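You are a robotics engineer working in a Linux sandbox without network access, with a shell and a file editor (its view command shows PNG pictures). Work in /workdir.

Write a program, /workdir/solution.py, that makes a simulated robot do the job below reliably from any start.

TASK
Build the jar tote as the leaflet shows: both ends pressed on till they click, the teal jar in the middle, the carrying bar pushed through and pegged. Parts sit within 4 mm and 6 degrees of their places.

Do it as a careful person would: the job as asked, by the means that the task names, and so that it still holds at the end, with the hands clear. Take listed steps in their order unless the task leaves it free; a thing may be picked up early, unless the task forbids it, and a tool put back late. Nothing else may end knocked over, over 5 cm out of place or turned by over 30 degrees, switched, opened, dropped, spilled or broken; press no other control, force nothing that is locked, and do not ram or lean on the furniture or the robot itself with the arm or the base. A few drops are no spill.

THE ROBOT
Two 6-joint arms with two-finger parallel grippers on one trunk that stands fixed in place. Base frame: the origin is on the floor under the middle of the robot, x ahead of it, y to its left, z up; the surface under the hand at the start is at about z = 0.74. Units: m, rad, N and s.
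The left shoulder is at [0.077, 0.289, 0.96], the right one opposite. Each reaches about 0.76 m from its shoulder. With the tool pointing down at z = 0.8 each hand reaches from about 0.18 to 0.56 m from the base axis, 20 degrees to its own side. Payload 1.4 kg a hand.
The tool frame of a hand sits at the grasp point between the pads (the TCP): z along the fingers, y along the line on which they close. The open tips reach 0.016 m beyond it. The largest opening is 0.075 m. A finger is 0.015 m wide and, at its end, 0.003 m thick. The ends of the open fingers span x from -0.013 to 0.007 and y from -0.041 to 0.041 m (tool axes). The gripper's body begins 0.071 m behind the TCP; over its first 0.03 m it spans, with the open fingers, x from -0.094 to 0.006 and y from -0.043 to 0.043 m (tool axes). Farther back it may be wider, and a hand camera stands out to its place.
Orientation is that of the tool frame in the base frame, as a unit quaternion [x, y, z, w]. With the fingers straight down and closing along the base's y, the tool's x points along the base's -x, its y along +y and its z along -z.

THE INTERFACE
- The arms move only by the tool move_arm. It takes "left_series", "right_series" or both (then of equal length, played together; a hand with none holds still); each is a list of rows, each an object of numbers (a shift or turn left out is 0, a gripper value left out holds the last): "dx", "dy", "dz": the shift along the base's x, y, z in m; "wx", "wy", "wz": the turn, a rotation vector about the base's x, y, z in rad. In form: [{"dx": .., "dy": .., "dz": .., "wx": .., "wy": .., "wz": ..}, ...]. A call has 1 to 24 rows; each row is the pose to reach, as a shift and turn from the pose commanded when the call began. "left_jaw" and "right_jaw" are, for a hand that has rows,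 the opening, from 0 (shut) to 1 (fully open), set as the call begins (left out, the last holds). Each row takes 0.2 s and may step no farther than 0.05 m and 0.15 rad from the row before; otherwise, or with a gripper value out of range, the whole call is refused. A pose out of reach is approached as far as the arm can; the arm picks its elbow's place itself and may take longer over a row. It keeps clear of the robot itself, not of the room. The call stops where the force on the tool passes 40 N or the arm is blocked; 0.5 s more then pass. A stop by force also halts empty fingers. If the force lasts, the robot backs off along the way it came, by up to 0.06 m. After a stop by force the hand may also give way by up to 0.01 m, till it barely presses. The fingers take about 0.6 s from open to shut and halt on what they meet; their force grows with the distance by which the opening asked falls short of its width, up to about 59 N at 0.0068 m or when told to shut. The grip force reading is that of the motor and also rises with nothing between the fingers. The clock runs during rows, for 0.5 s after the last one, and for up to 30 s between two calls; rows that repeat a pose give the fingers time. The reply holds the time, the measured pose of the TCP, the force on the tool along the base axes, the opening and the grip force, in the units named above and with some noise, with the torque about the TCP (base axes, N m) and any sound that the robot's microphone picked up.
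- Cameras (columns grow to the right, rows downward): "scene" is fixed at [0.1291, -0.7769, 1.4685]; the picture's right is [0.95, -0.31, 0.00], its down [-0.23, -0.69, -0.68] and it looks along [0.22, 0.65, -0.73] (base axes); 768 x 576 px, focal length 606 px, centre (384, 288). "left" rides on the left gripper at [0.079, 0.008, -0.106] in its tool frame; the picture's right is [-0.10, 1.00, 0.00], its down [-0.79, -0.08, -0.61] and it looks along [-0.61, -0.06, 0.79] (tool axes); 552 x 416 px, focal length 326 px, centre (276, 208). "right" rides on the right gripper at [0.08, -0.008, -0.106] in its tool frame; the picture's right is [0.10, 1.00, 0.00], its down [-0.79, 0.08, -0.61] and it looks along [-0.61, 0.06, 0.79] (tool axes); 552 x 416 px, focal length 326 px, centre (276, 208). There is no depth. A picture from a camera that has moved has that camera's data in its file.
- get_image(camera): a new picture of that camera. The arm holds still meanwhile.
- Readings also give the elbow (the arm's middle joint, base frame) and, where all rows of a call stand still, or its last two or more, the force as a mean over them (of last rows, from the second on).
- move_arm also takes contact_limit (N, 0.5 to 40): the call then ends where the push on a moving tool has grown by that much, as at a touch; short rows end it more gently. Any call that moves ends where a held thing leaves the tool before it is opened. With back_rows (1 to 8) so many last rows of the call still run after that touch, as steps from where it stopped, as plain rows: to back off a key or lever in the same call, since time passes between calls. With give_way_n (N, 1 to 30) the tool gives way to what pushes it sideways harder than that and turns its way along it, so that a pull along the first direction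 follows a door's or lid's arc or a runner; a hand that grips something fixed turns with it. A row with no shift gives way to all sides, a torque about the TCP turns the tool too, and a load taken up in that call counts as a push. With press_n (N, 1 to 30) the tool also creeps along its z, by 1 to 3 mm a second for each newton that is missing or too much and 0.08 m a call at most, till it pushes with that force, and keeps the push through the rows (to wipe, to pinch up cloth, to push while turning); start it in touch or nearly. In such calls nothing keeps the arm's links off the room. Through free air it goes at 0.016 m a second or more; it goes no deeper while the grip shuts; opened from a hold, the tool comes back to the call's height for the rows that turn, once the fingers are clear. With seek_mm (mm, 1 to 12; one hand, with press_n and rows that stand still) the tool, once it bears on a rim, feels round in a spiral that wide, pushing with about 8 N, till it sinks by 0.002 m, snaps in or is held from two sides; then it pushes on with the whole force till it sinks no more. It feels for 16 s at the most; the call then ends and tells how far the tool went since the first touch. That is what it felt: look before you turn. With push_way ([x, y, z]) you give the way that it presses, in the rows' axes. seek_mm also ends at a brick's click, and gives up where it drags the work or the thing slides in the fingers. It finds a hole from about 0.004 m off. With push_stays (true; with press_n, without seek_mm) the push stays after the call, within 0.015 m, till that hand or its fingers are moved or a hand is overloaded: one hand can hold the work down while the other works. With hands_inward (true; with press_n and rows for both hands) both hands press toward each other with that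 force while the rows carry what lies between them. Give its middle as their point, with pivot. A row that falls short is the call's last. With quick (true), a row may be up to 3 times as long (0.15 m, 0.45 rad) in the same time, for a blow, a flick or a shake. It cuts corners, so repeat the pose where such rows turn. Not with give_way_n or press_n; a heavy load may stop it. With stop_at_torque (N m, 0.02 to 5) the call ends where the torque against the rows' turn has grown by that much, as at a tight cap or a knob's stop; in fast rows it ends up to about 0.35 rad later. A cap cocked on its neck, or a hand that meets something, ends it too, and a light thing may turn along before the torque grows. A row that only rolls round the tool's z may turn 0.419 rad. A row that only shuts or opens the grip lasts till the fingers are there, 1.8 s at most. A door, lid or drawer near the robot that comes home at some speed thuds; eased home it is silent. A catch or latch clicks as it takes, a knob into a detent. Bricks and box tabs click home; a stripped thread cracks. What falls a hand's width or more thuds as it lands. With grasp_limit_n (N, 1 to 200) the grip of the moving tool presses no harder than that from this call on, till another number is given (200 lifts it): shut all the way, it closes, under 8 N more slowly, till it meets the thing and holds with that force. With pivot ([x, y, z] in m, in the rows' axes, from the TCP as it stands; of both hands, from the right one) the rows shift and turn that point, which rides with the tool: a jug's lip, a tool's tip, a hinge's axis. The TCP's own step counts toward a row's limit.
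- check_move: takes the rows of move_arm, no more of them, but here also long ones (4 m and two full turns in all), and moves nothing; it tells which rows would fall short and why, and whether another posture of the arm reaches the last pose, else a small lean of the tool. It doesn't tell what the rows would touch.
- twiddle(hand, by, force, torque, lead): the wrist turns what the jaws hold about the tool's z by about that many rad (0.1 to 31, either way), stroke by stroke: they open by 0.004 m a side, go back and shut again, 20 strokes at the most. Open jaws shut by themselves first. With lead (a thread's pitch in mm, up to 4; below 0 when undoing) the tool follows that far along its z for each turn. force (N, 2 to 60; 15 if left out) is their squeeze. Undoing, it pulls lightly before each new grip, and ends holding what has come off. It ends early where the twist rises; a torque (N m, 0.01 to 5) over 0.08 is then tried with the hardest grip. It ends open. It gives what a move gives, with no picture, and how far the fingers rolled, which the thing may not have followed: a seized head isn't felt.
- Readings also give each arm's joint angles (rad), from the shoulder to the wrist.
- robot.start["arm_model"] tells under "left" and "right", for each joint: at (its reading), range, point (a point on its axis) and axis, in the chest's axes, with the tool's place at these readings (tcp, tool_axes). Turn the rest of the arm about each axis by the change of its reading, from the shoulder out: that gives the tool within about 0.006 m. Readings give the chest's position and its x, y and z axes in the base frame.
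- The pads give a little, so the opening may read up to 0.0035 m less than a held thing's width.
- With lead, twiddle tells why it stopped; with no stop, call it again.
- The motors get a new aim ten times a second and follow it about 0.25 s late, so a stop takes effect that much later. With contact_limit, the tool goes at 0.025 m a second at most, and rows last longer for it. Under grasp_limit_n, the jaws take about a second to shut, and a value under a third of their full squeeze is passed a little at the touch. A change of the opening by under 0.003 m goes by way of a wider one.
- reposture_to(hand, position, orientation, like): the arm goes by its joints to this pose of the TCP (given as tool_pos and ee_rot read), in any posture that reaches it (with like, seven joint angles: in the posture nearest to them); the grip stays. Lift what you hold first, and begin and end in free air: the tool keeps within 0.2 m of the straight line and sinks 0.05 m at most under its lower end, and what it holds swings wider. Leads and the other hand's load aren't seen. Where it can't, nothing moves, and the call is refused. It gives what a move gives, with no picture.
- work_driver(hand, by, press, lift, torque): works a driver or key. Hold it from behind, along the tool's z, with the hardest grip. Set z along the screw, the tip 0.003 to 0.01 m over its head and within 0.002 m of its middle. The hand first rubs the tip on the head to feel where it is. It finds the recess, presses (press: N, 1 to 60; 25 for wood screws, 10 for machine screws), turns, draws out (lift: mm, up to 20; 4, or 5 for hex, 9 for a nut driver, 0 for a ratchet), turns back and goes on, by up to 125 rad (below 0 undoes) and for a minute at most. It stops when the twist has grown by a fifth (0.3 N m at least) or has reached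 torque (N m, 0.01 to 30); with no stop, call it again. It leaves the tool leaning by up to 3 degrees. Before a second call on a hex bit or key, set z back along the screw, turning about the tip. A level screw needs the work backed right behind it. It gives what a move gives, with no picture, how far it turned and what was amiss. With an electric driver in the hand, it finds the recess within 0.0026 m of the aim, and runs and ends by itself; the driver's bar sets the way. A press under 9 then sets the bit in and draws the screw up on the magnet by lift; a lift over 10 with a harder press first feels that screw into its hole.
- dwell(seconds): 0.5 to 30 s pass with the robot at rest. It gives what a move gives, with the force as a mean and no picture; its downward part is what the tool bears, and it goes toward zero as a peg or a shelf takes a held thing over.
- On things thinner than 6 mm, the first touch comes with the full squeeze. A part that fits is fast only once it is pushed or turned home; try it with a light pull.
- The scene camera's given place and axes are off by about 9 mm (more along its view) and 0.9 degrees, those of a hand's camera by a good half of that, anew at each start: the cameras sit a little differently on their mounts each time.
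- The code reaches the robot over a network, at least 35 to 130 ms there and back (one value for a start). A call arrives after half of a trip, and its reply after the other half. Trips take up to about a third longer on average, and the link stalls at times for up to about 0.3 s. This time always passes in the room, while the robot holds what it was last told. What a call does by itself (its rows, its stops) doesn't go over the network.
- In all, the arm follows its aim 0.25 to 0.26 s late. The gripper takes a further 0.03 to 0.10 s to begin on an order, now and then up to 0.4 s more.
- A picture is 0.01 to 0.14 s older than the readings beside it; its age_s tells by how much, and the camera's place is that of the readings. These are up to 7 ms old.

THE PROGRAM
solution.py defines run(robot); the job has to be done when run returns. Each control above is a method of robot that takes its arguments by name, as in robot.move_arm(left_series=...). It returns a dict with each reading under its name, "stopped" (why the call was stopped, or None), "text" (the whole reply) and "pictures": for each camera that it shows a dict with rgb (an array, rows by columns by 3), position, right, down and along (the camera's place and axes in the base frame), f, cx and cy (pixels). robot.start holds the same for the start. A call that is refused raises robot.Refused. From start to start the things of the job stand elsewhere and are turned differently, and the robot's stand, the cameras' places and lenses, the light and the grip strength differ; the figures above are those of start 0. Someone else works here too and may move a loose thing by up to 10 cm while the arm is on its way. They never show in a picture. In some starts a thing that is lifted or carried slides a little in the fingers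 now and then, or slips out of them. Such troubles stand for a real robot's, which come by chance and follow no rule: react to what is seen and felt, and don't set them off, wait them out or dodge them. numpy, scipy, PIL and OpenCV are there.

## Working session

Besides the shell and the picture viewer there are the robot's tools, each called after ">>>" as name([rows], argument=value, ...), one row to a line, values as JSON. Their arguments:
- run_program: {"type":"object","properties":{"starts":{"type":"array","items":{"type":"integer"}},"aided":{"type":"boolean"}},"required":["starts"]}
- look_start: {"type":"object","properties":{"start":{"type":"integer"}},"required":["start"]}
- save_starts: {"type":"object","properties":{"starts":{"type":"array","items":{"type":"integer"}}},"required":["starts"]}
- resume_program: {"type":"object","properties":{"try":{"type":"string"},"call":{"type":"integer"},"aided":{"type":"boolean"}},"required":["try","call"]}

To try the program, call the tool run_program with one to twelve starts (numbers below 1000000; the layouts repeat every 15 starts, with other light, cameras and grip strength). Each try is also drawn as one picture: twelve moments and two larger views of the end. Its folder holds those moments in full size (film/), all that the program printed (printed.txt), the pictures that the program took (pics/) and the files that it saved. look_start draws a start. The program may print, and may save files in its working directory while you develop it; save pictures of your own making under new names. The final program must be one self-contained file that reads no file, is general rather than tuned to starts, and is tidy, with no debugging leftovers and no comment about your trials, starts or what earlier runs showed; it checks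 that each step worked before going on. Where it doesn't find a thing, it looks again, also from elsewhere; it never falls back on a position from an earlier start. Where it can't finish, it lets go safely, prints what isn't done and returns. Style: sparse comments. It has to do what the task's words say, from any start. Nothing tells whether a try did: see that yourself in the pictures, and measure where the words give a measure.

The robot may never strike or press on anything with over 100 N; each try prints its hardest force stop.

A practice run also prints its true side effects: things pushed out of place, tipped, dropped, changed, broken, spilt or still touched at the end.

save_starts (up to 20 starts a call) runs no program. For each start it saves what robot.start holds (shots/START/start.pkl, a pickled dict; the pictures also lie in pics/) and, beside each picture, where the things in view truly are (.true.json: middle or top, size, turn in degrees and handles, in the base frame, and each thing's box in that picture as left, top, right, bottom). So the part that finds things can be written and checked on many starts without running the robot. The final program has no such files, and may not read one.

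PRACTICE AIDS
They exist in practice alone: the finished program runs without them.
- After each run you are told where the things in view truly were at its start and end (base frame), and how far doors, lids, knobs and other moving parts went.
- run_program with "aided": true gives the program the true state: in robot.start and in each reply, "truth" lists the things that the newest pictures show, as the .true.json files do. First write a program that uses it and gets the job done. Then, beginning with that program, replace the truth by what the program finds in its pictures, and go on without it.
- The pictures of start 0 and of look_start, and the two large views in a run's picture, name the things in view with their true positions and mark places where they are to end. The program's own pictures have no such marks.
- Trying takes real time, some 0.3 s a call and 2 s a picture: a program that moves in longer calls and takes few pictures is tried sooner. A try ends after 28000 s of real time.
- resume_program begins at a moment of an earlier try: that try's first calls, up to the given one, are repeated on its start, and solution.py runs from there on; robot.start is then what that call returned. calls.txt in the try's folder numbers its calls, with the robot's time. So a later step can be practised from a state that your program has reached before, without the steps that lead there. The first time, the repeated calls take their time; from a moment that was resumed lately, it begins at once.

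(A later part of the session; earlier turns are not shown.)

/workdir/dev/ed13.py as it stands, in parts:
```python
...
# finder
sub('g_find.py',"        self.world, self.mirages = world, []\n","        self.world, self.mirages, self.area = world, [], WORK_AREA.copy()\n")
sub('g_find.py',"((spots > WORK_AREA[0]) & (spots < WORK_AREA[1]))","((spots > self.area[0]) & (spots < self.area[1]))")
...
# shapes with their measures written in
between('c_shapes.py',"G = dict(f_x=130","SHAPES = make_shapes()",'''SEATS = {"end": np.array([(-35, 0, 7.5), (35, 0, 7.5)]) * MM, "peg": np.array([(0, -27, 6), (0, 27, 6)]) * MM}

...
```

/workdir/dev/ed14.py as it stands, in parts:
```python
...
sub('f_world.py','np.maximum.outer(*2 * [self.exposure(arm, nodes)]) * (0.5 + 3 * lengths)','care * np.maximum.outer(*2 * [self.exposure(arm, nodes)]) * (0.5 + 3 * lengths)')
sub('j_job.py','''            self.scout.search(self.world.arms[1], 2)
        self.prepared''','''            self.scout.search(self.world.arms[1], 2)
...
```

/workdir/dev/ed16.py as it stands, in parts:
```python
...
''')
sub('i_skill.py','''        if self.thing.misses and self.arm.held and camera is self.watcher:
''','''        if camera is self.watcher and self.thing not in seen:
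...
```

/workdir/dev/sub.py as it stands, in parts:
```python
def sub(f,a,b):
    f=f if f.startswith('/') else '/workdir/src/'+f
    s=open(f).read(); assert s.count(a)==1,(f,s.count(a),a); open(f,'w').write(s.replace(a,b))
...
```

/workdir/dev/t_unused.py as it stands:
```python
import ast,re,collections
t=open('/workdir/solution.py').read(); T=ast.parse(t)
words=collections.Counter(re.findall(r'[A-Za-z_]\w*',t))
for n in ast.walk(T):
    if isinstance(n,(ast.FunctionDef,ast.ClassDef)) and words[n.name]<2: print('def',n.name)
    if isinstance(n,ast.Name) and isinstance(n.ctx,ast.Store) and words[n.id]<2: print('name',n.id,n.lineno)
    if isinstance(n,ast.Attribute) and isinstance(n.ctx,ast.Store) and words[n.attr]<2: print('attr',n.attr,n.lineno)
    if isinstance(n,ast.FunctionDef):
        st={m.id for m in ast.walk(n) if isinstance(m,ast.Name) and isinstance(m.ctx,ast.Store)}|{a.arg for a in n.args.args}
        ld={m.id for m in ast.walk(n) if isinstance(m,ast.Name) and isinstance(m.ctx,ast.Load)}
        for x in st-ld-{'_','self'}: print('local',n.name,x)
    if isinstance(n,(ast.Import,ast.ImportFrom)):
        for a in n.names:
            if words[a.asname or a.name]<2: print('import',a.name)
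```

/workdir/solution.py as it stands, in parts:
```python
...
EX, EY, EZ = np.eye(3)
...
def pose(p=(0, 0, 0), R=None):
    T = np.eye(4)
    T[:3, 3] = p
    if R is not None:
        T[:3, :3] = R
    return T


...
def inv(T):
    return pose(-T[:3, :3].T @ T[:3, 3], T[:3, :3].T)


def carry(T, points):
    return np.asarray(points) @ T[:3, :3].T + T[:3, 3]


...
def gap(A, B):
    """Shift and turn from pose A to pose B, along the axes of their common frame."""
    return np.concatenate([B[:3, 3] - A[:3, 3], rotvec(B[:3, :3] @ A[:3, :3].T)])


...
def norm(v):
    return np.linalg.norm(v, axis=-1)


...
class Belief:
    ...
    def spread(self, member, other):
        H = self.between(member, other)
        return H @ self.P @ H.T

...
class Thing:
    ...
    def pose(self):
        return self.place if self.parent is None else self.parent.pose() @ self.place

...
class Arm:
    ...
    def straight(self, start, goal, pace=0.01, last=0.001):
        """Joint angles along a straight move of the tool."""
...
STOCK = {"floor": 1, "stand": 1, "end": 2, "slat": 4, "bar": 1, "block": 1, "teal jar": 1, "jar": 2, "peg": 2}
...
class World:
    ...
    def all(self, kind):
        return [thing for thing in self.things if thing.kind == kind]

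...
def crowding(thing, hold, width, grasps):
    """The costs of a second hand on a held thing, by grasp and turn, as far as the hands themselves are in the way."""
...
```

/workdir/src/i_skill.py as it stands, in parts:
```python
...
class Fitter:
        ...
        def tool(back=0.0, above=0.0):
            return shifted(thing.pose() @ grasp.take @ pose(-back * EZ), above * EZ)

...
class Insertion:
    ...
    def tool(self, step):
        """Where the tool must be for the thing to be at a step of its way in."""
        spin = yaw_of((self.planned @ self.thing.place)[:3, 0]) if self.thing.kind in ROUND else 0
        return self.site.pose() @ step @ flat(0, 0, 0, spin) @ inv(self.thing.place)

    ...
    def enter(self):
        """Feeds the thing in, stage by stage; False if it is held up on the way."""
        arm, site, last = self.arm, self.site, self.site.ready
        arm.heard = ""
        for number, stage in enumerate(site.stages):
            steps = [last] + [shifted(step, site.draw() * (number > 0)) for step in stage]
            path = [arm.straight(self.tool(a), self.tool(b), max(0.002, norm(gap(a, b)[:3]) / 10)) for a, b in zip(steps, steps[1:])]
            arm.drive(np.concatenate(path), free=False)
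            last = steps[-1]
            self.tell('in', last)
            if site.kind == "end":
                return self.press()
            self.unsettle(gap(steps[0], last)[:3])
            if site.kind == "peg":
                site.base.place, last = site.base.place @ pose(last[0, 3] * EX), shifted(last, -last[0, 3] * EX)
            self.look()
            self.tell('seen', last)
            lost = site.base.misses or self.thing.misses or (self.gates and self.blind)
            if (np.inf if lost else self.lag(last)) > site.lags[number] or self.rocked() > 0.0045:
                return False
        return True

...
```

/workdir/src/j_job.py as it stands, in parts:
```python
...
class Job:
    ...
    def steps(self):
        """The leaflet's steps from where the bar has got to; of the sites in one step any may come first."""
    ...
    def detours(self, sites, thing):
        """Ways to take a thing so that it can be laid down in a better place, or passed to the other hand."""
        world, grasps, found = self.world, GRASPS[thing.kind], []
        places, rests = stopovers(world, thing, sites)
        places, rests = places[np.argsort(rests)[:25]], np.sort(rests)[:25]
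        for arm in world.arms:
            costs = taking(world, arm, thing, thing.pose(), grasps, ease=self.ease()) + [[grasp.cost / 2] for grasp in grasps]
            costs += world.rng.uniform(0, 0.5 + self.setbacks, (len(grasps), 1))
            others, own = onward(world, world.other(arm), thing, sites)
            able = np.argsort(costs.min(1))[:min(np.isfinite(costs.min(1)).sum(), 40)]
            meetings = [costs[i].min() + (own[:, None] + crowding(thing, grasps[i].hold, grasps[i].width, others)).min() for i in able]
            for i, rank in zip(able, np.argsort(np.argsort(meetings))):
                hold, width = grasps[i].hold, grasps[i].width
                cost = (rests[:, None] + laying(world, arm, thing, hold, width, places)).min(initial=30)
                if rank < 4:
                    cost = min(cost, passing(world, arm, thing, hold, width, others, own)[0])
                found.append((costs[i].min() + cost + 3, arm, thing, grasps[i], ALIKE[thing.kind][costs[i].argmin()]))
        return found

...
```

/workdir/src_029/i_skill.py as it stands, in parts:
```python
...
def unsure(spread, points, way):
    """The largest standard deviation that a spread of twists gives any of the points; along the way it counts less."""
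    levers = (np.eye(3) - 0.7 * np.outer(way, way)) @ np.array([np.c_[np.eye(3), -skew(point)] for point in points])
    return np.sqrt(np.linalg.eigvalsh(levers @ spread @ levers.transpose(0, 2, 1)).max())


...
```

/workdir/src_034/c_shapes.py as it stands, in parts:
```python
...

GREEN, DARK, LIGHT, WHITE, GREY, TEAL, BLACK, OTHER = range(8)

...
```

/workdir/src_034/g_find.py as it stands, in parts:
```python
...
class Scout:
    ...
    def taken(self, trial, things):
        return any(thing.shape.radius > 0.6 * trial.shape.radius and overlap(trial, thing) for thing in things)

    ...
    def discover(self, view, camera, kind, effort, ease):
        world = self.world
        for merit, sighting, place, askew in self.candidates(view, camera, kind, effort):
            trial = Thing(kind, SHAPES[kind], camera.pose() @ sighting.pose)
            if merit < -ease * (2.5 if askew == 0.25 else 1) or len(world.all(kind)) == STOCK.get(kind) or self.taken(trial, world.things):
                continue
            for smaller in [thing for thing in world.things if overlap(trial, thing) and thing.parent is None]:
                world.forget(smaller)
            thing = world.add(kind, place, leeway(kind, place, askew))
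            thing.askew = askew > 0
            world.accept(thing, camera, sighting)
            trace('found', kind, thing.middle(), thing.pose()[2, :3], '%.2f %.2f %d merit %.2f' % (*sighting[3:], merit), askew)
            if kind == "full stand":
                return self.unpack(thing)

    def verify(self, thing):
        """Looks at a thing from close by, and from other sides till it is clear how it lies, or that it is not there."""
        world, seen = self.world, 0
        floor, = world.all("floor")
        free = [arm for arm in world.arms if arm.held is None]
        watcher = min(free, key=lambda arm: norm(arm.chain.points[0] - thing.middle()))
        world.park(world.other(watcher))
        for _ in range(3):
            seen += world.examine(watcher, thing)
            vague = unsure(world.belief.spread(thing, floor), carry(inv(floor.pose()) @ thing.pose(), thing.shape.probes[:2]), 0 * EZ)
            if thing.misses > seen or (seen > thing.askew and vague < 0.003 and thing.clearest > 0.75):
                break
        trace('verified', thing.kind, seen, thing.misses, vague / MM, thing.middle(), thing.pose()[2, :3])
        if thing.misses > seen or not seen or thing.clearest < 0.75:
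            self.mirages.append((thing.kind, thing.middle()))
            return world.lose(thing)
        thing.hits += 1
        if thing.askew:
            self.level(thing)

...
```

```bash
cd /workdir/dev; . ./env.sh; cp -r ../src ../src_036; cat > ed17.py <<'E'
from sub import *
sub('c_shapes.py',"TEAL, BLACK, OTHER = range(8)","TEAL, BLACK = range(7)")
sub('g_find.py',"""            if merit < -ease * (2.5 if askew == 0.25 else 1) or len(world.all(kind)) == STOCK.get(kind) or self.taken(trial, world.things):
""","""            weak = merit < -ease * (2.5 if askew == 0.25 else 1)
            if weak or len(world.all(kind)) == STOCK.get(kind) or self.taken(trial, world.things):
""")
sub('g_find.py',"""            vague = unsure(world.belief.spread(thing, floor), carry(inv(floor.pose()) @ thing.pose(), thing.shape.probes[:2]), 0 * EZ)
""","""            tips = carry(inv(floor.pose()) @ thing.pose(), thing.shape.probes[:2])
            vague = unsure(world.belief.spread(thing, floor), tips, 0 * EZ)
""")
sub('i_skill.py',"""            path = [arm.straight(self.tool(a), self.tool(b), max(0.002, norm(gap(a, b)[:3]) / 10)) for a, b in zip(steps, steps[1:])]
""","""            path = [arm.straight(self.tool(a), self.tool(b), max(0.002, norm(gap(a, b)[:3]) / 10))
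                    for a, b in zip(steps, steps[1:])]
""")
sub('j_job.py',"""            meetings = [costs[i].min() + (own[:, None] + crowding(thing, grasps[i].hold, grasps[i].width, others)).min() for i in able]
""","""            meetings = [costs[i].min() + (own[:, None] + crowding(thing, grasps[i].hold, grasps[i].width, others)).min()
                        for i in able]
""")
E
python ed17.py && python build.py final; cd ..; python dev/t_unused.py; awk 'length>130' solution.py | wc -l; python -c "import solution; print('ok')"; sed -n 1120,1545p solution.py
```

```text
2594 lines
0
ok
        if pixels > 3 and view.sees(X, blockers).all():
            shades = view.sample(view.tones, view.project(X))[:, 2]
            holed = abs(shades[4:] - np.median(shades[:4])).max() > 0.6
            votes += 1 if holed == bool(face[2]) else -1
    return votes


class World:
    def __init__(self, robot):
        self.robot, self.belief, self.rng = robot, Belief(), np.random.default_rng(1)
        self.arms = [Arm(robot, hand, self.belief) for hand in HANDS]
        self.scene = Camera("scene", robot.start["pictures"]["scene"])
        self.belief.join(self.scene, doubt((7, 7, 12), 0.8))
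        self.things = []
        # Until the table's edges have been seen, the wall and the leaflet count as close by.
        self.wall, self.leaflet = 0.44, (0.6, -0.07)
        self.green = np.zeros(GRID.shape[:2], bool)

    def other(self, arm):
        return self.arms[arm is self.arms[0]]

    def add(self, kind, place, sigma):
        thing = Thing(kind, SHAPES[kind], place)
        self.belief.join(thing, sigma)
        self.things.append(thing)
        return thing

    def forget(self, thing):
        self.things.remove(thing)
        self.belief.leave(thing)

    def lose(self, thing):
        """A thing is not where it was. One that carries others is kept, but may be anywhere near."""
        if self.riders(thing):
            self.belief.loosen(thing.slot, doubt((40, 40, 0.15), (0.05, 0.05, 12)), keep=0)
            thing.hits = 0
            for each in [thing] + self.riders(thing):
                each.misses = 0
        else:
            self.forget(thing)

    def seat(self, thing, site):
        """A seat holds a part more exactly than pictures show it, except in the ways that it leaves free."""
        usual = doubt(1.5, 1.5)
        share = site.snug ** 2 / (site.snug ** 2 + usual ** 2)
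        middle = pose(thing.shape.middle)
        thing.site, thing.place = site, stepped(site.goal @ middle, share * site.offset(thing)) @ inv(middle)
        self.belief.loosen(thing.slot, usual * np.sqrt(share), keep=0)

    def tow_pegs(self):
        """Pegs go along with the bar that they stand in."""
        for bar, peg in itertools.product(self.all("bar"), self.all("peg")):
            if bar.site and peg.site:
                peg.place[0, 3] = carry(inv(peg.parent.pose()), bar.middle())[0] + peg.site.goal[0, 3]

    def all(self, kind):
        return [thing for thing in self.things if thing.kind == kind]

    def riders(self, thing, apart=()):
        """The parts that sit in a thing, and those that sit in them."""
        direct = [part for part in self.things if part.parent is thing and part not in apart]
        return direct + [rider for part in direct for rider in self.riders(part, apart)]

    def robot_parts(self, camera, eye):
        """The solids and balls of the robot as a camera at the pose eye has them."""
        solids, balls, back = [], [], inv(eye)
        for arm in self.arms:
            own = arm is camera.parent
            tool = inv(camera.place) if own else back @ arm.pose()
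            solids += [(fingers(round(arm.opening / MM)), tool, MM), (PALM, tool, 2 * MM)]
            if not own:
                balls.append(arm.balls(arm.joints()[None], arm.opening)[0, :ARM_BALLS + 9])
        balls = np.concatenate(balls)
        return solids, np.c_[carry(back, balls[:, :3]), balls[:, 3]]

    def stage(self, thing, eye, parts, apart=()):
        """A thing with its riders as a camera at the pose eye has it: its shape, its pose and what may hide it."""
        back, members = inv(eye), [thing] + self.riders(thing, apart)
        whole = Cluster([(each.shape, inv(thing.pose()) @ each.pose()) for each in members]) if members[1:] else thing.shape
        solids = parts[0] + [(other.shape, back @ other.pose(), 0.7 * MM) for other in self.things if other not in members]
        centres = np.array([carry(T, shape.middle) for shape, T, _ in solids + [(whole, back @ thing.pose(), 0)]])
        radii = np.array([shape.radius for shape, _, _ in solids] + [whole.radius + 0.02])
        cones = np.arcsin(np.minimum(radii / norm(centres), 1)) + np.pi * (radii > norm(centres))
        angles = np.arccos(np.clip(unit(centres) @ unit(centres[-1]), -1, 1))
        near = (angles < cones + cones[-1]) & (norm(centres) - radii < norm(centres[-1]) + radii[-1])
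        return whole, back @ thing.pose(), ([solid for solid, keep in zip(solids, near) if keep], parts[1])

    def picture(self, camera):
        picture = self.robot.get_image(camera=camera.name)["pictures"][camera.name]
        if camera.parent is not None:
            camera.parent.note(camera_pose(picture) @ inv(camera.given))
        view, eye = View(picture, camera.table), camera.pose()
        loads = [(arm.held.shape, inv(eye) @ arm.held.pose(), 0) for arm in self.arms if arm.held and arm is not camera.parent]
        view.covered = view.silhouette(*self.robot_parts(camera, eye)) * (1 - view.silhouette(loads, margin=14))
        return view

    def slack(self, thing):
        """How far a thing may have gone unnoticed, along its parent's axes; one column a way."""
        if thing.parent is None:
            ways = doubt((8, 8, 5 * thing.askew), (5 * thing.askew, 5 * thing.askew, 6))
        elif thing.parent in self.arms:
            ways = doubt((5, 0.3, 5), (0.5, 6, 0.5))
        elif thing.kind == "end":
            return np.array([[0.0855, 0, 0, 0, 1, 0]]).T * 3 * DEG
        elif thing.site is not None and thing.site.name == "bar":
            ways = doubt(0.5, 0.2)
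        else:
            ways = doubt(3, 3)
        lengthwise = {"slat": 0.015, "bar": 0.025}.get(thing.kind, 0) * (1 if thing.site is None else 0.25)
        return np.c_[np.diag(ways), np.r_[lengthwise * thing.place[:3, 0], 0, 0, 0]]

    def vagueness(self, thing, camera, point=None):
        """How unsure it is, across the line of sight, where a camera has a point that goes with a thing."""
        X = carry(inv(camera.pose()), thing.middle() if point is None else point)
        across = skew(unit(X)) @ np.c_[np.eye(3), -skew(X)]
        return np.sqrt(np.trace(across @ self.belief.spread(thing, camera) @ across.T))

    def sight(self, view, camera, thing, focus):
        """Looks for one thing where it is expected. None if it is out of sight, else whether it is there."""
        eye = camera.pose()
        shape, expected, blockers = self.stage(thing, eye, self.robot_parts(camera, eye), focus)
        spread = self.belief.spread(thing, camera)
        if self.vagueness(thing, camera) > 0.008:
            if STOCK[thing.kind] > 1 and self.vagueness(self.all("floor")[0], camera, thing.middle()) > 0.008:
                return None
            found = max((view.find(shape, expected, spread, blockers, self.rng) for _ in range(3)),
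                        key=lambda found: found.support * (found.count > 20))
            share = found.count / view.whole(shape, found.pose)
            if found.support < 0.7 or (share < 0.4 and not (thing in focus and found.support > 0.85 and found.count > 50)):
                return None if share < 0.6 else False
        else:
            found = view.find(shape, expected, spread, blockers, self.rng)
        if found.count < 14:
            return None
        plain = found.count > min(100, 0.3 * view.whole(shape, found.pose))
        if plain and (thing in focus or found.support < 0.7):
            own = thing.parent is not None and thing.parent is camera.parent
            least = 0.8 if thing.parent in self.arms and not own else 0.68
            for scale in (1,) if sound(found) else (1, 1, 2, 3) if own else (1, 1, 1):
                slack = scale * adjoint(inv(eye)) @ thing.sway() @ self.slack(thing)
                wide = view.find(shape, expected, spread + slack @ slack.T, blockers, self.rng)
                gain = (wide.support - 0.6) * min(wide.count, found.count) - (found.support - 0.6) * found.count
                if sound(wide) and wide.support > least and gain > max(7, 0.06 * found.count) and wide.count > 0.6 * found.count:
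                    self.belief.loosen(thing.slot, scale * self.slack(thing))
                    found = wide
                    break
        if not sound(found):
            return False if plain else None
        self.belief.loosen(thing.slot, self.slack(thing)[:, :6] / 120)
        self.accept(thing, camera, found)
        thing.clearest = max(thing.clearest, found.support)
        if thing.kind == "bar" and thing.site is None:
            thing.holes = np.clip(thing.holes + holes_agree(view, found.pose, blockers), -4, 4)
        return True

    def accept(self, thing, camera, found):
        """Learns from a sighting, allowing for the shape itself being a little unsure."""
        frame = adjoint(found.pose @ pose(thing.shape.middle))
        sigma = 0.12 * MM * np.r_[np.ones(3), np.ones(3) / thing.shape.radius]
        share = np.linalg.inv(np.eye(6) + found.information @ (frame * sigma ** 2) @ frame.T)
        self.belief.learn(thing, camera, found.pose, share @ found.information, share @ found.pull)

    def check(self, view, camera, things, focus=()):
        """Corrects the belief by a picture, the things that show most first; returns those that it confirms."""
        eye, seen, sizes = camera.pose(), [], {}
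        parts = self.robot_parts(camera, eye)
        for thing in things:
            riding = thing.parent in self.things and thing not in focus
            if not riding and view.frames(carry(inv(eye) @ thing.pose(), thing.shape.probes)).sum() + len(self.riders(thing)) > 0:
                sizes[thing] = len(view.outline(*self.stage(thing, eye, parts, focus), 8).points)
        queue = sorted(filter(sizes.get, sizes), key=sizes.get, reverse=True)
        vague = {thing for thing in queue if self.vagueness(thing, camera) > 0.008}
        while queue:
            thing = queue.pop(0)
            there = self.sight(view, camera, thing, focus)
            if there:
                thing.hits, thing.misses = thing.hits + 1, 0
                seen.append(thing)
            elif thing in vague and queue:
                # It gets a second turn once the others have told how the camera stands.
                vague.remove(thing)
                queue.append(thing)
            elif there is not None:
                thing.misses += 1
        return seen

    def look(self, camera, *focus):
        near = [thing for thing in self.things if any(
            norm(thing.middle() - other.middle()) < 0.1 + thing.shape.radius for other in focus)]
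        return self.check(self.picture(camera), camera, near, focus)

    def see_fingers(self, arm, view):
        """The fingers in their own camera's picture tell how it sits on the hand."""
        shape = fingers(round(arm.opening / MM))
        spread = self.belief.spread(arm, arm.camera)
        found = view.find(shape, inv(arm.camera.place), spread, ([], np.zeros((0, 4))), self.rng)
        if found.support > 0.6:
            self.belief.learn(arm, arm.camera, found.pose, found.information / 2, found.pull / 2)

    def aimed(self, arm, eyes, targets, rolls):
        """Tool poses that put a hand's camera at the eyes, with the targets clear of the fingers."""
        sight = unit(targets - eyes)
        side = unit(np.cross(EZ, sight))
        side = side * np.cos(rolls)[:, None] + np.cross(sight, side) * np.sin(rolls)[:, None]
        T = np.tile(np.eye(4), (len(eyes), 1, 1))
        T[:, :3, :3] = np.dstack([np.cross(side, sight), side, sight]) @ np.array([np.cross(EY, CLEAR_SIGHT), EY, CLEAR_SIGHT])
        T[:, :3, 3] = eyes - T[:, :3, :3] @ arm.camera.place[:3, 3]
        return T

    def bare(self, points):
        """Whether points lie over the part of the table that has been seen to be free of strange things."""
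        columns, rows = np.moveaxis(np.round((points - GRID[0, 0]) / 0.01).astype(int)[..., :2], -1, 0)
        inner = cv2.erode(cv2.dilate(self.green.astype(np.uint8), np.ones((3, 3))), np.ones((7, 7)), borderValue=0)
        return inner[np.clip(rows, 0, len(inner) - 1), np.clip(columns, 0, inner.shape[1] - 1)] > 0

    def intruding(self, balls):
        """How far balls dip toward the rest of the table, where anything may lie."""
        strange = ~self.bare(balls[..., :3]) & (balls[..., 0] > 0.27)
        return (np.maximum(TABLE + 0.07 - balls[..., 2] + balls[..., 3], 0) * strange).max(-1)

    def spare(self, points, radius, skip, moved=None):
        """The distance from each ball to the things and the furniture."""
        solids = [(thing.shape, (moved or {}).get(thing, thing.pose())) for thing in self.things if thing not in skip]
        solids += [(PLATFORM, pose(TABLE * EZ)), (POLE, pose(TABLE * EZ)), (WALL, pose((0, self.wall, TABLE))),
                   (LEAFLET, pose((*self.leaflet, TABLE)))]
        room = np.full(len(points), FAR)
        for shape, T in solids:
            near = np.nonzero(points[:, 2] - radius < carry(T, shape.corners)[:, 2].max() + FAR)[0]
            local = carry(inv(T), points[near])
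            box = norm(np.maximum(np.maximum(shape.low - local, local - shape.high), 0))
            close = box - radius[near] < room[near]
            if close.any():
                near, box = near[close], box[close]
                apart = shape.apart(local[close])
                room[near] = np.minimum(room[near], np.where(box > 0, np.maximum(apart, box), apart) - radius[near])
        return room

    def clearance(self, arm, q, opening, skip=(), load=None, lofty=False, moved=None):
        """The least distance from an arm and its load to all else, for each row of joint angles."""
        balls = arm.balls(q, opening)
        balls[:, :ARM_BALLS, 3] += 0.008
        hand, upper = balls[:, ARM_BALLS:ARM_BALLS + 28, None], balls[:, None, :4]
        limits = [2 * (norm(hand[..., :3] - upper[..., :3]) - hand[..., 3] - upper[..., 3] - 0.004).min((1, 2))]
        limits += [norm((q - posture) * LEVERS) - 0.02 for posture in arm.shunned]
        if load is not None:
            tools = arm.tool(q) @ load.place
            probes = load.shape.probes @ tools[:, :3, :3].transpose(0, 2, 1) + tools[:, None, :3, 3]
            limits.append((norm(probes[:, :, None] - balls[:, None, :12, :3]) - balls[:, None, :12, 3]).min((1, 2)) + 0.01)
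            balls = np.concatenate([balls, np.dstack([probes, np.zeros(probes.shape[:2])])], 1)
        points, radius = balls[..., :3].reshape(-1, 3), balls[..., 3].ravel()
        height = points[:, 2] - radius - TABLE
        room = np.minimum(0.28 * height if lofty else height + 0.003, self.spare(points, radius, [arm.held, *skip], moved))
        other = self.other(arm)
        theirs = other.balls((moved or {}).get(other, other.joints())[None], other.opening)[0]
        for group in np.split(theirs, [6, 12, ARM_BALLS + 5]):
            centre = group[:, :3].mean(0)
            near = np.nonzero(norm(points - centre) - radius < (norm(group[:, :3] - centre) + group[:, 3]).max() + FAR)[0]
            apart = (cdist(points[near], group[:, :3]) - group[:, 3]).min(1)
            room[near] = np.minimum(room[near], apart - radius[near] - 0.012)
        return np.min([room.reshape(len(q), -1).min(1)] + limits, 0)

    def stations(self, arm, ends):
        """Joint angles to travel by: raised and drawn-back copies of the ends, and poses all over the table."""
        base, poses = arm.chain.points[0], []
        for T in arm.tool(ends):
            inward = unit((base - T[:3, 3]) * (1, 1, 0))
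            poses += [shifted(T, up * EZ + back * inward) for up in (0.03, 0.055, 0.08, 0.13, 0.2) for back in (0, 0.04, 0.1)]
            poses += [shifted(T, -back * T[:3, 2]) for back in (0.04, 0.1)]
            poses += [stepped(T, self.rng.normal(size=6) * doubt(40, 12) + np.r_[0.07 * EZ, 0, 0, 0]) for _ in range(12)]
        for _ in range(90):
            turn, out, high, lean, spin = self.rng.uniform((-1.3, 0.2, 0.93, 0, -2), (1.3, 0.45, 1.15, 1.1, 2))
            R = rot(EZ * turn) @ rot(-EY * lean) @ rot(EZ * spin) @ arm.chain.home[:3, :3]
            poses.append(pose((base[0] + out * np.cos(turn), base[1] + out * np.sin(turn), high), R))
        for T in arm.tool(np.linspace(*ends, 42)[1:-1]):
            poses.append(shifted(T, self.rng.uniform((-0.1, -0.1, 0), (0.06, 0.1, 0.12))))
        q = arm.solve(np.array(poses))
        q = np.r_[q, ends[0] + np.array([[1, 0, 0, 0, 0, 0], [0, 0, 0, 0, 0, 1], [1, 0, 0, 0, 0, 1]]) * (ends[1] - ends[0])]
        return q[arm.room(q) > 0.04]

    def exposure(self, arm, q):
        """The cost of holding a load high up, or near the table's edge, at each row of joint angles."""
        if arm.held is None:
            return np.zeros(len(q))
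        places = arm.tool(q) @ arm.held.place
        points = arm.held.shape.probes @ places[:, :3, :3].transpose(0, 2, 1) + places[:, None, :3, 3]
        return 3 * np.maximum(points[..., 2].min(1) - TABLE - 0.1, 0) + 2 * np.maximum(0.33 - points[..., 0].mean(1), 0)

    def route(self, arm, goal, opening):
        """Joint angles to pass on the way to the goal; the margin asked for grows away from both ends."""
        ends = np.array([arm.joints(), goal])

        def spare(q):
            return self.clearance(arm, q, opening, load=arm.held, lofty=True)

        def clear(q, margin):
            allowed = (least + 5 * margin * cdist(q * LEVERS, ends * LEVERS)).min(1)
            return spare(q) >= np.minimum(margin, allowed)

        def snag(a, b, margin):
            q = np.linspace(a, b, int(norm((b - a) * LEVERS) / 0.012) + 3)[1:-1]
            for some in np.split(q[np.argsort(np.arange(len(q)) % 4, kind="stable")], [(len(q) + 3) // 4]):
                tight = some[~clear(some, margin)] if len(some) else some
                if len(tight):
                    return tight[len(tight) // 2]
            return None

        least = np.minimum(spare(ends), 0.02) - 0.0025
        if snag(*ends, 0.025) is None:
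            return ends
        for margin, care in ((0.025, 1), (0.025, 0.3), (0.016, 0.3), (0.016, 0), (0.009, 0), (0.009, 0)):
            nodes = self.stations(arm, ends)
            nodes = np.r_[ends, nodes[clear(nodes, margin)]]
            lengths, known = cdist(nodes * LEVERS, nodes * LEVERS), set()
            cost = lengths + 0.06 + care * np.maximum.outer(*2 * [self.exposure(arm, nodes)]) * (0.5 + 3 * lengths)
            for _ in range(150):
                before = dijkstra(cost, indices=1, return_predecessors=True)[1]
                if before[0] < 0:
                    break
                way = [0]
                while way[-1] != 1:
                    way.append(before[way[-1]])
                for a, b in zip(way, way[1:]):
                    tight = None if (a, b) in known else snag(nodes[a], nodes[b], margin)
                    if tight is not None:
                        # Other legs that pass close by are likely to be blocked as well.
                        far = norm((nodes - tight) * LEVERS)
                        foot = (far[:, None] ** 2 - far ** 2 + lengths ** 2) / (2 * lengths + 1e-9)
                        past = far[:, None] ** 2 - foot ** 2 + (foot - np.clip(foot, 0, lengths)) ** 2
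                        cost += 0.15 * np.exp(-past / 0.035 ** 2) * (cost > 0)
                        cost[a, b] = cost[b, a] = 0
                        break
                    known.add((a, b))
                else:
                    return nodes[way]
        return None

    def go(self, arm, goal, jaw=None):
        """Takes an arm through free air to the joint angles; the other one makes way if it must."""
        if arm.room(goal) < 0:
            raise Trouble(f"out of the {arm.hand} arm's reach")
        opening = arm.opening if jaw is None else jaw
        way = self.route(arm, goal, opening)
        if way is None and abs(self.other(arm).joints() - self.other(arm).rest).max() > 0.1:
            self.park(self.other(arm))
            way = self.route(arm, goal, opening)
        if way is None:
            raise Trouble(f"no way for the {arm.hand} arm")
        arm.follow(way, jaw)

    def park(self, arm):
        if abs(arm.joints() - arm.rest).max() > 0.1 and not (arm.held and arm.held.site):
            way = self.route(arm, arm.rest, arm.opening)
            if way is None:
                raise Trouble(f"the {arm.hand} arm is hemmed in")
            arm.follow(way)

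    def telling(self, camera, eye, thing, apart):
        """The information on a thing's twist about the base origin that a picture from eye would give."""
        parts, lens = self.robot_parts(camera, eye), camera.lens
        shape, T, blockers = self.stage(thing, eye, parts, apart)
        outline = lens.outline(shape, T, blockers)
        if outline.rim.sum() < 20:
            return np.zeros((6, 6))
        # A dark rim does not show against dark things behind it.
        dark = [(other.shape, inv(eye) @ other.pose(), 0) for other in self.all("floor") + self.all("bar") if other is not thing]
        shows = (outline.paint != DARK) | ~outline.rim
        beyond = 3 * (carry(T, outline.points) + np.pad(outline.normal, ((0, 0), (0, 1))) * MM)
        shows[~shows] = lens.sees(beyond[~shows], (parts[0] + dark, parts[1]))
        back = adjoint(inv(eye))
        return back.T @ lens.evidence(outline, T, shows)[0] @ back * shows.mean()

    def watch(self, watcher, thing, base, points, way, sweep, nearest=0.1, spoilt=()):
        """Takes a free hand's camera to where it best tells how a thing lies to a base.

        It stays clear of the other arm's sweep, and of the sides where views were spoilt, as by glare.
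        """
        arm, rng, count = self.other(watcher), self.rng, 3000
        turn, rise, far, roll = rng.uniform((-np.pi, 0.1, 0.11, -2.5), (np.pi, 1.2, 0.33, 2.5), (count, 4)).T
        targets = rng.dirichlet(np.ones(len(points)), count) @ points
        eyes = targets + far[:, None] * np.c_[np.cos(turn) * np.cos(rise), np.sin(turn) * np.cos(rise), np.sin(rise)]
        q = watcher.solve(self.aimed(watcher, eyes, targets + rng.normal(size=(count, 3)) * 0.12 * far[:, None], roll))
        alike = unit(eyes - targets) @ unit(np.reshape(spoilt, (-1, 3)) - points.mean(0)).T > np.cos(25 * DEG)
        q = q[(watcher.room(q) > 0.08) & (cdist(eyes, points).min(1) > nearest) & ~alike.any(1)][:400]
        for joints in sweep:
            if len(q):
                q = q[self.clearance(watcher, q, watcher.opening, lofty=True, moved={arm: joints}) > 0.018]
        H = self.belief.sway(thing) - self.belief.sway(base)
        around = adjoint(pose(points.mean(0)))
        spread = H @ self.belief.P @ H.T + (around * doubt(0.6, 0.2) ** 2) @ around.T
        loose = np.linalg.inv((around * doubt(3, 0.5) ** 2) @ around.T)
        scores = []
        for T in watcher.tool(q[:50]):
            held, fixed = (self.telling(watcher.camera, T @ watcher.camera.place, each, [thing]) for each in (thing, base))
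            between = held @ np.linalg.solve(held + fixed + loose, fixed + loose)
            scores.append(unsure(np.linalg.solve(np.eye(6) + spread @ between, spread), points, way))
        for best in np.argsort(scores)[:3]:
            route = self.route(watcher, q[best], watcher.opening)
            if route is not None:
                watcher.follow(route)
                return watcher.camera
        return None

    def examine(self, watcher, thing, *others):
        """Looks at a thing, and at others that show, from where it is best seen."""
        floor, = self.all("floor")
        points = carry(thing.pose(), thing.shape.probes[:2])
        self.watch(watcher, thing, floor, points, 0 * EZ, [self.other(watcher).joints()], 0.17)
        return thing in self.look(watcher.camera, thing, floor, *others)


# ---------------------------------------------------------------- finding the things

ROUND = ("jar", "teal jar", "peg")
HOLDERS = {"end": "stand", "peg": "block"}
# How each kind may lie on the table; the first way is the upright one.
RESTS = {kind: [np.eye(4)] for kind in SHAPES}
RESTS["end"].append(pose((-0.085, 0, 0.008), rot(EY * np.pi / 2)))
RESTS["slat"].append(pose((0, 0.014, 0.006), rot(EX * np.pi / 2)))
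RESTS["bar"] = [pose(0.008 * EZ), pose(0.008 * EZ, rot(EX * np.pi / 2))]
RESTS["jar"] += [pose((-0.03, 0, 0.025), rot(EY * np.pi / 2)), pose(0.06 * EZ, rot(EY * np.pi))]
RESTS["teal jar"] = RESTS["jar"]
RESTS["peg"] += [pose((-0.026, 0, 0.007), rot(EY * np.pi / 2)), pose(0.0522 * EZ, rot(EY * np.pi))]
WORK_AREA = np.array([(0.17, -0.62), (0.7, 0.52)])
# Shoulder, elbow and wrist for looking at the near, middle and far part of the table.
GAZES = np.array([(-0.11, 0.3, -0.14), (-0.12, 0.14, -0.22), (0.02, -0.04, -0.34)])
```

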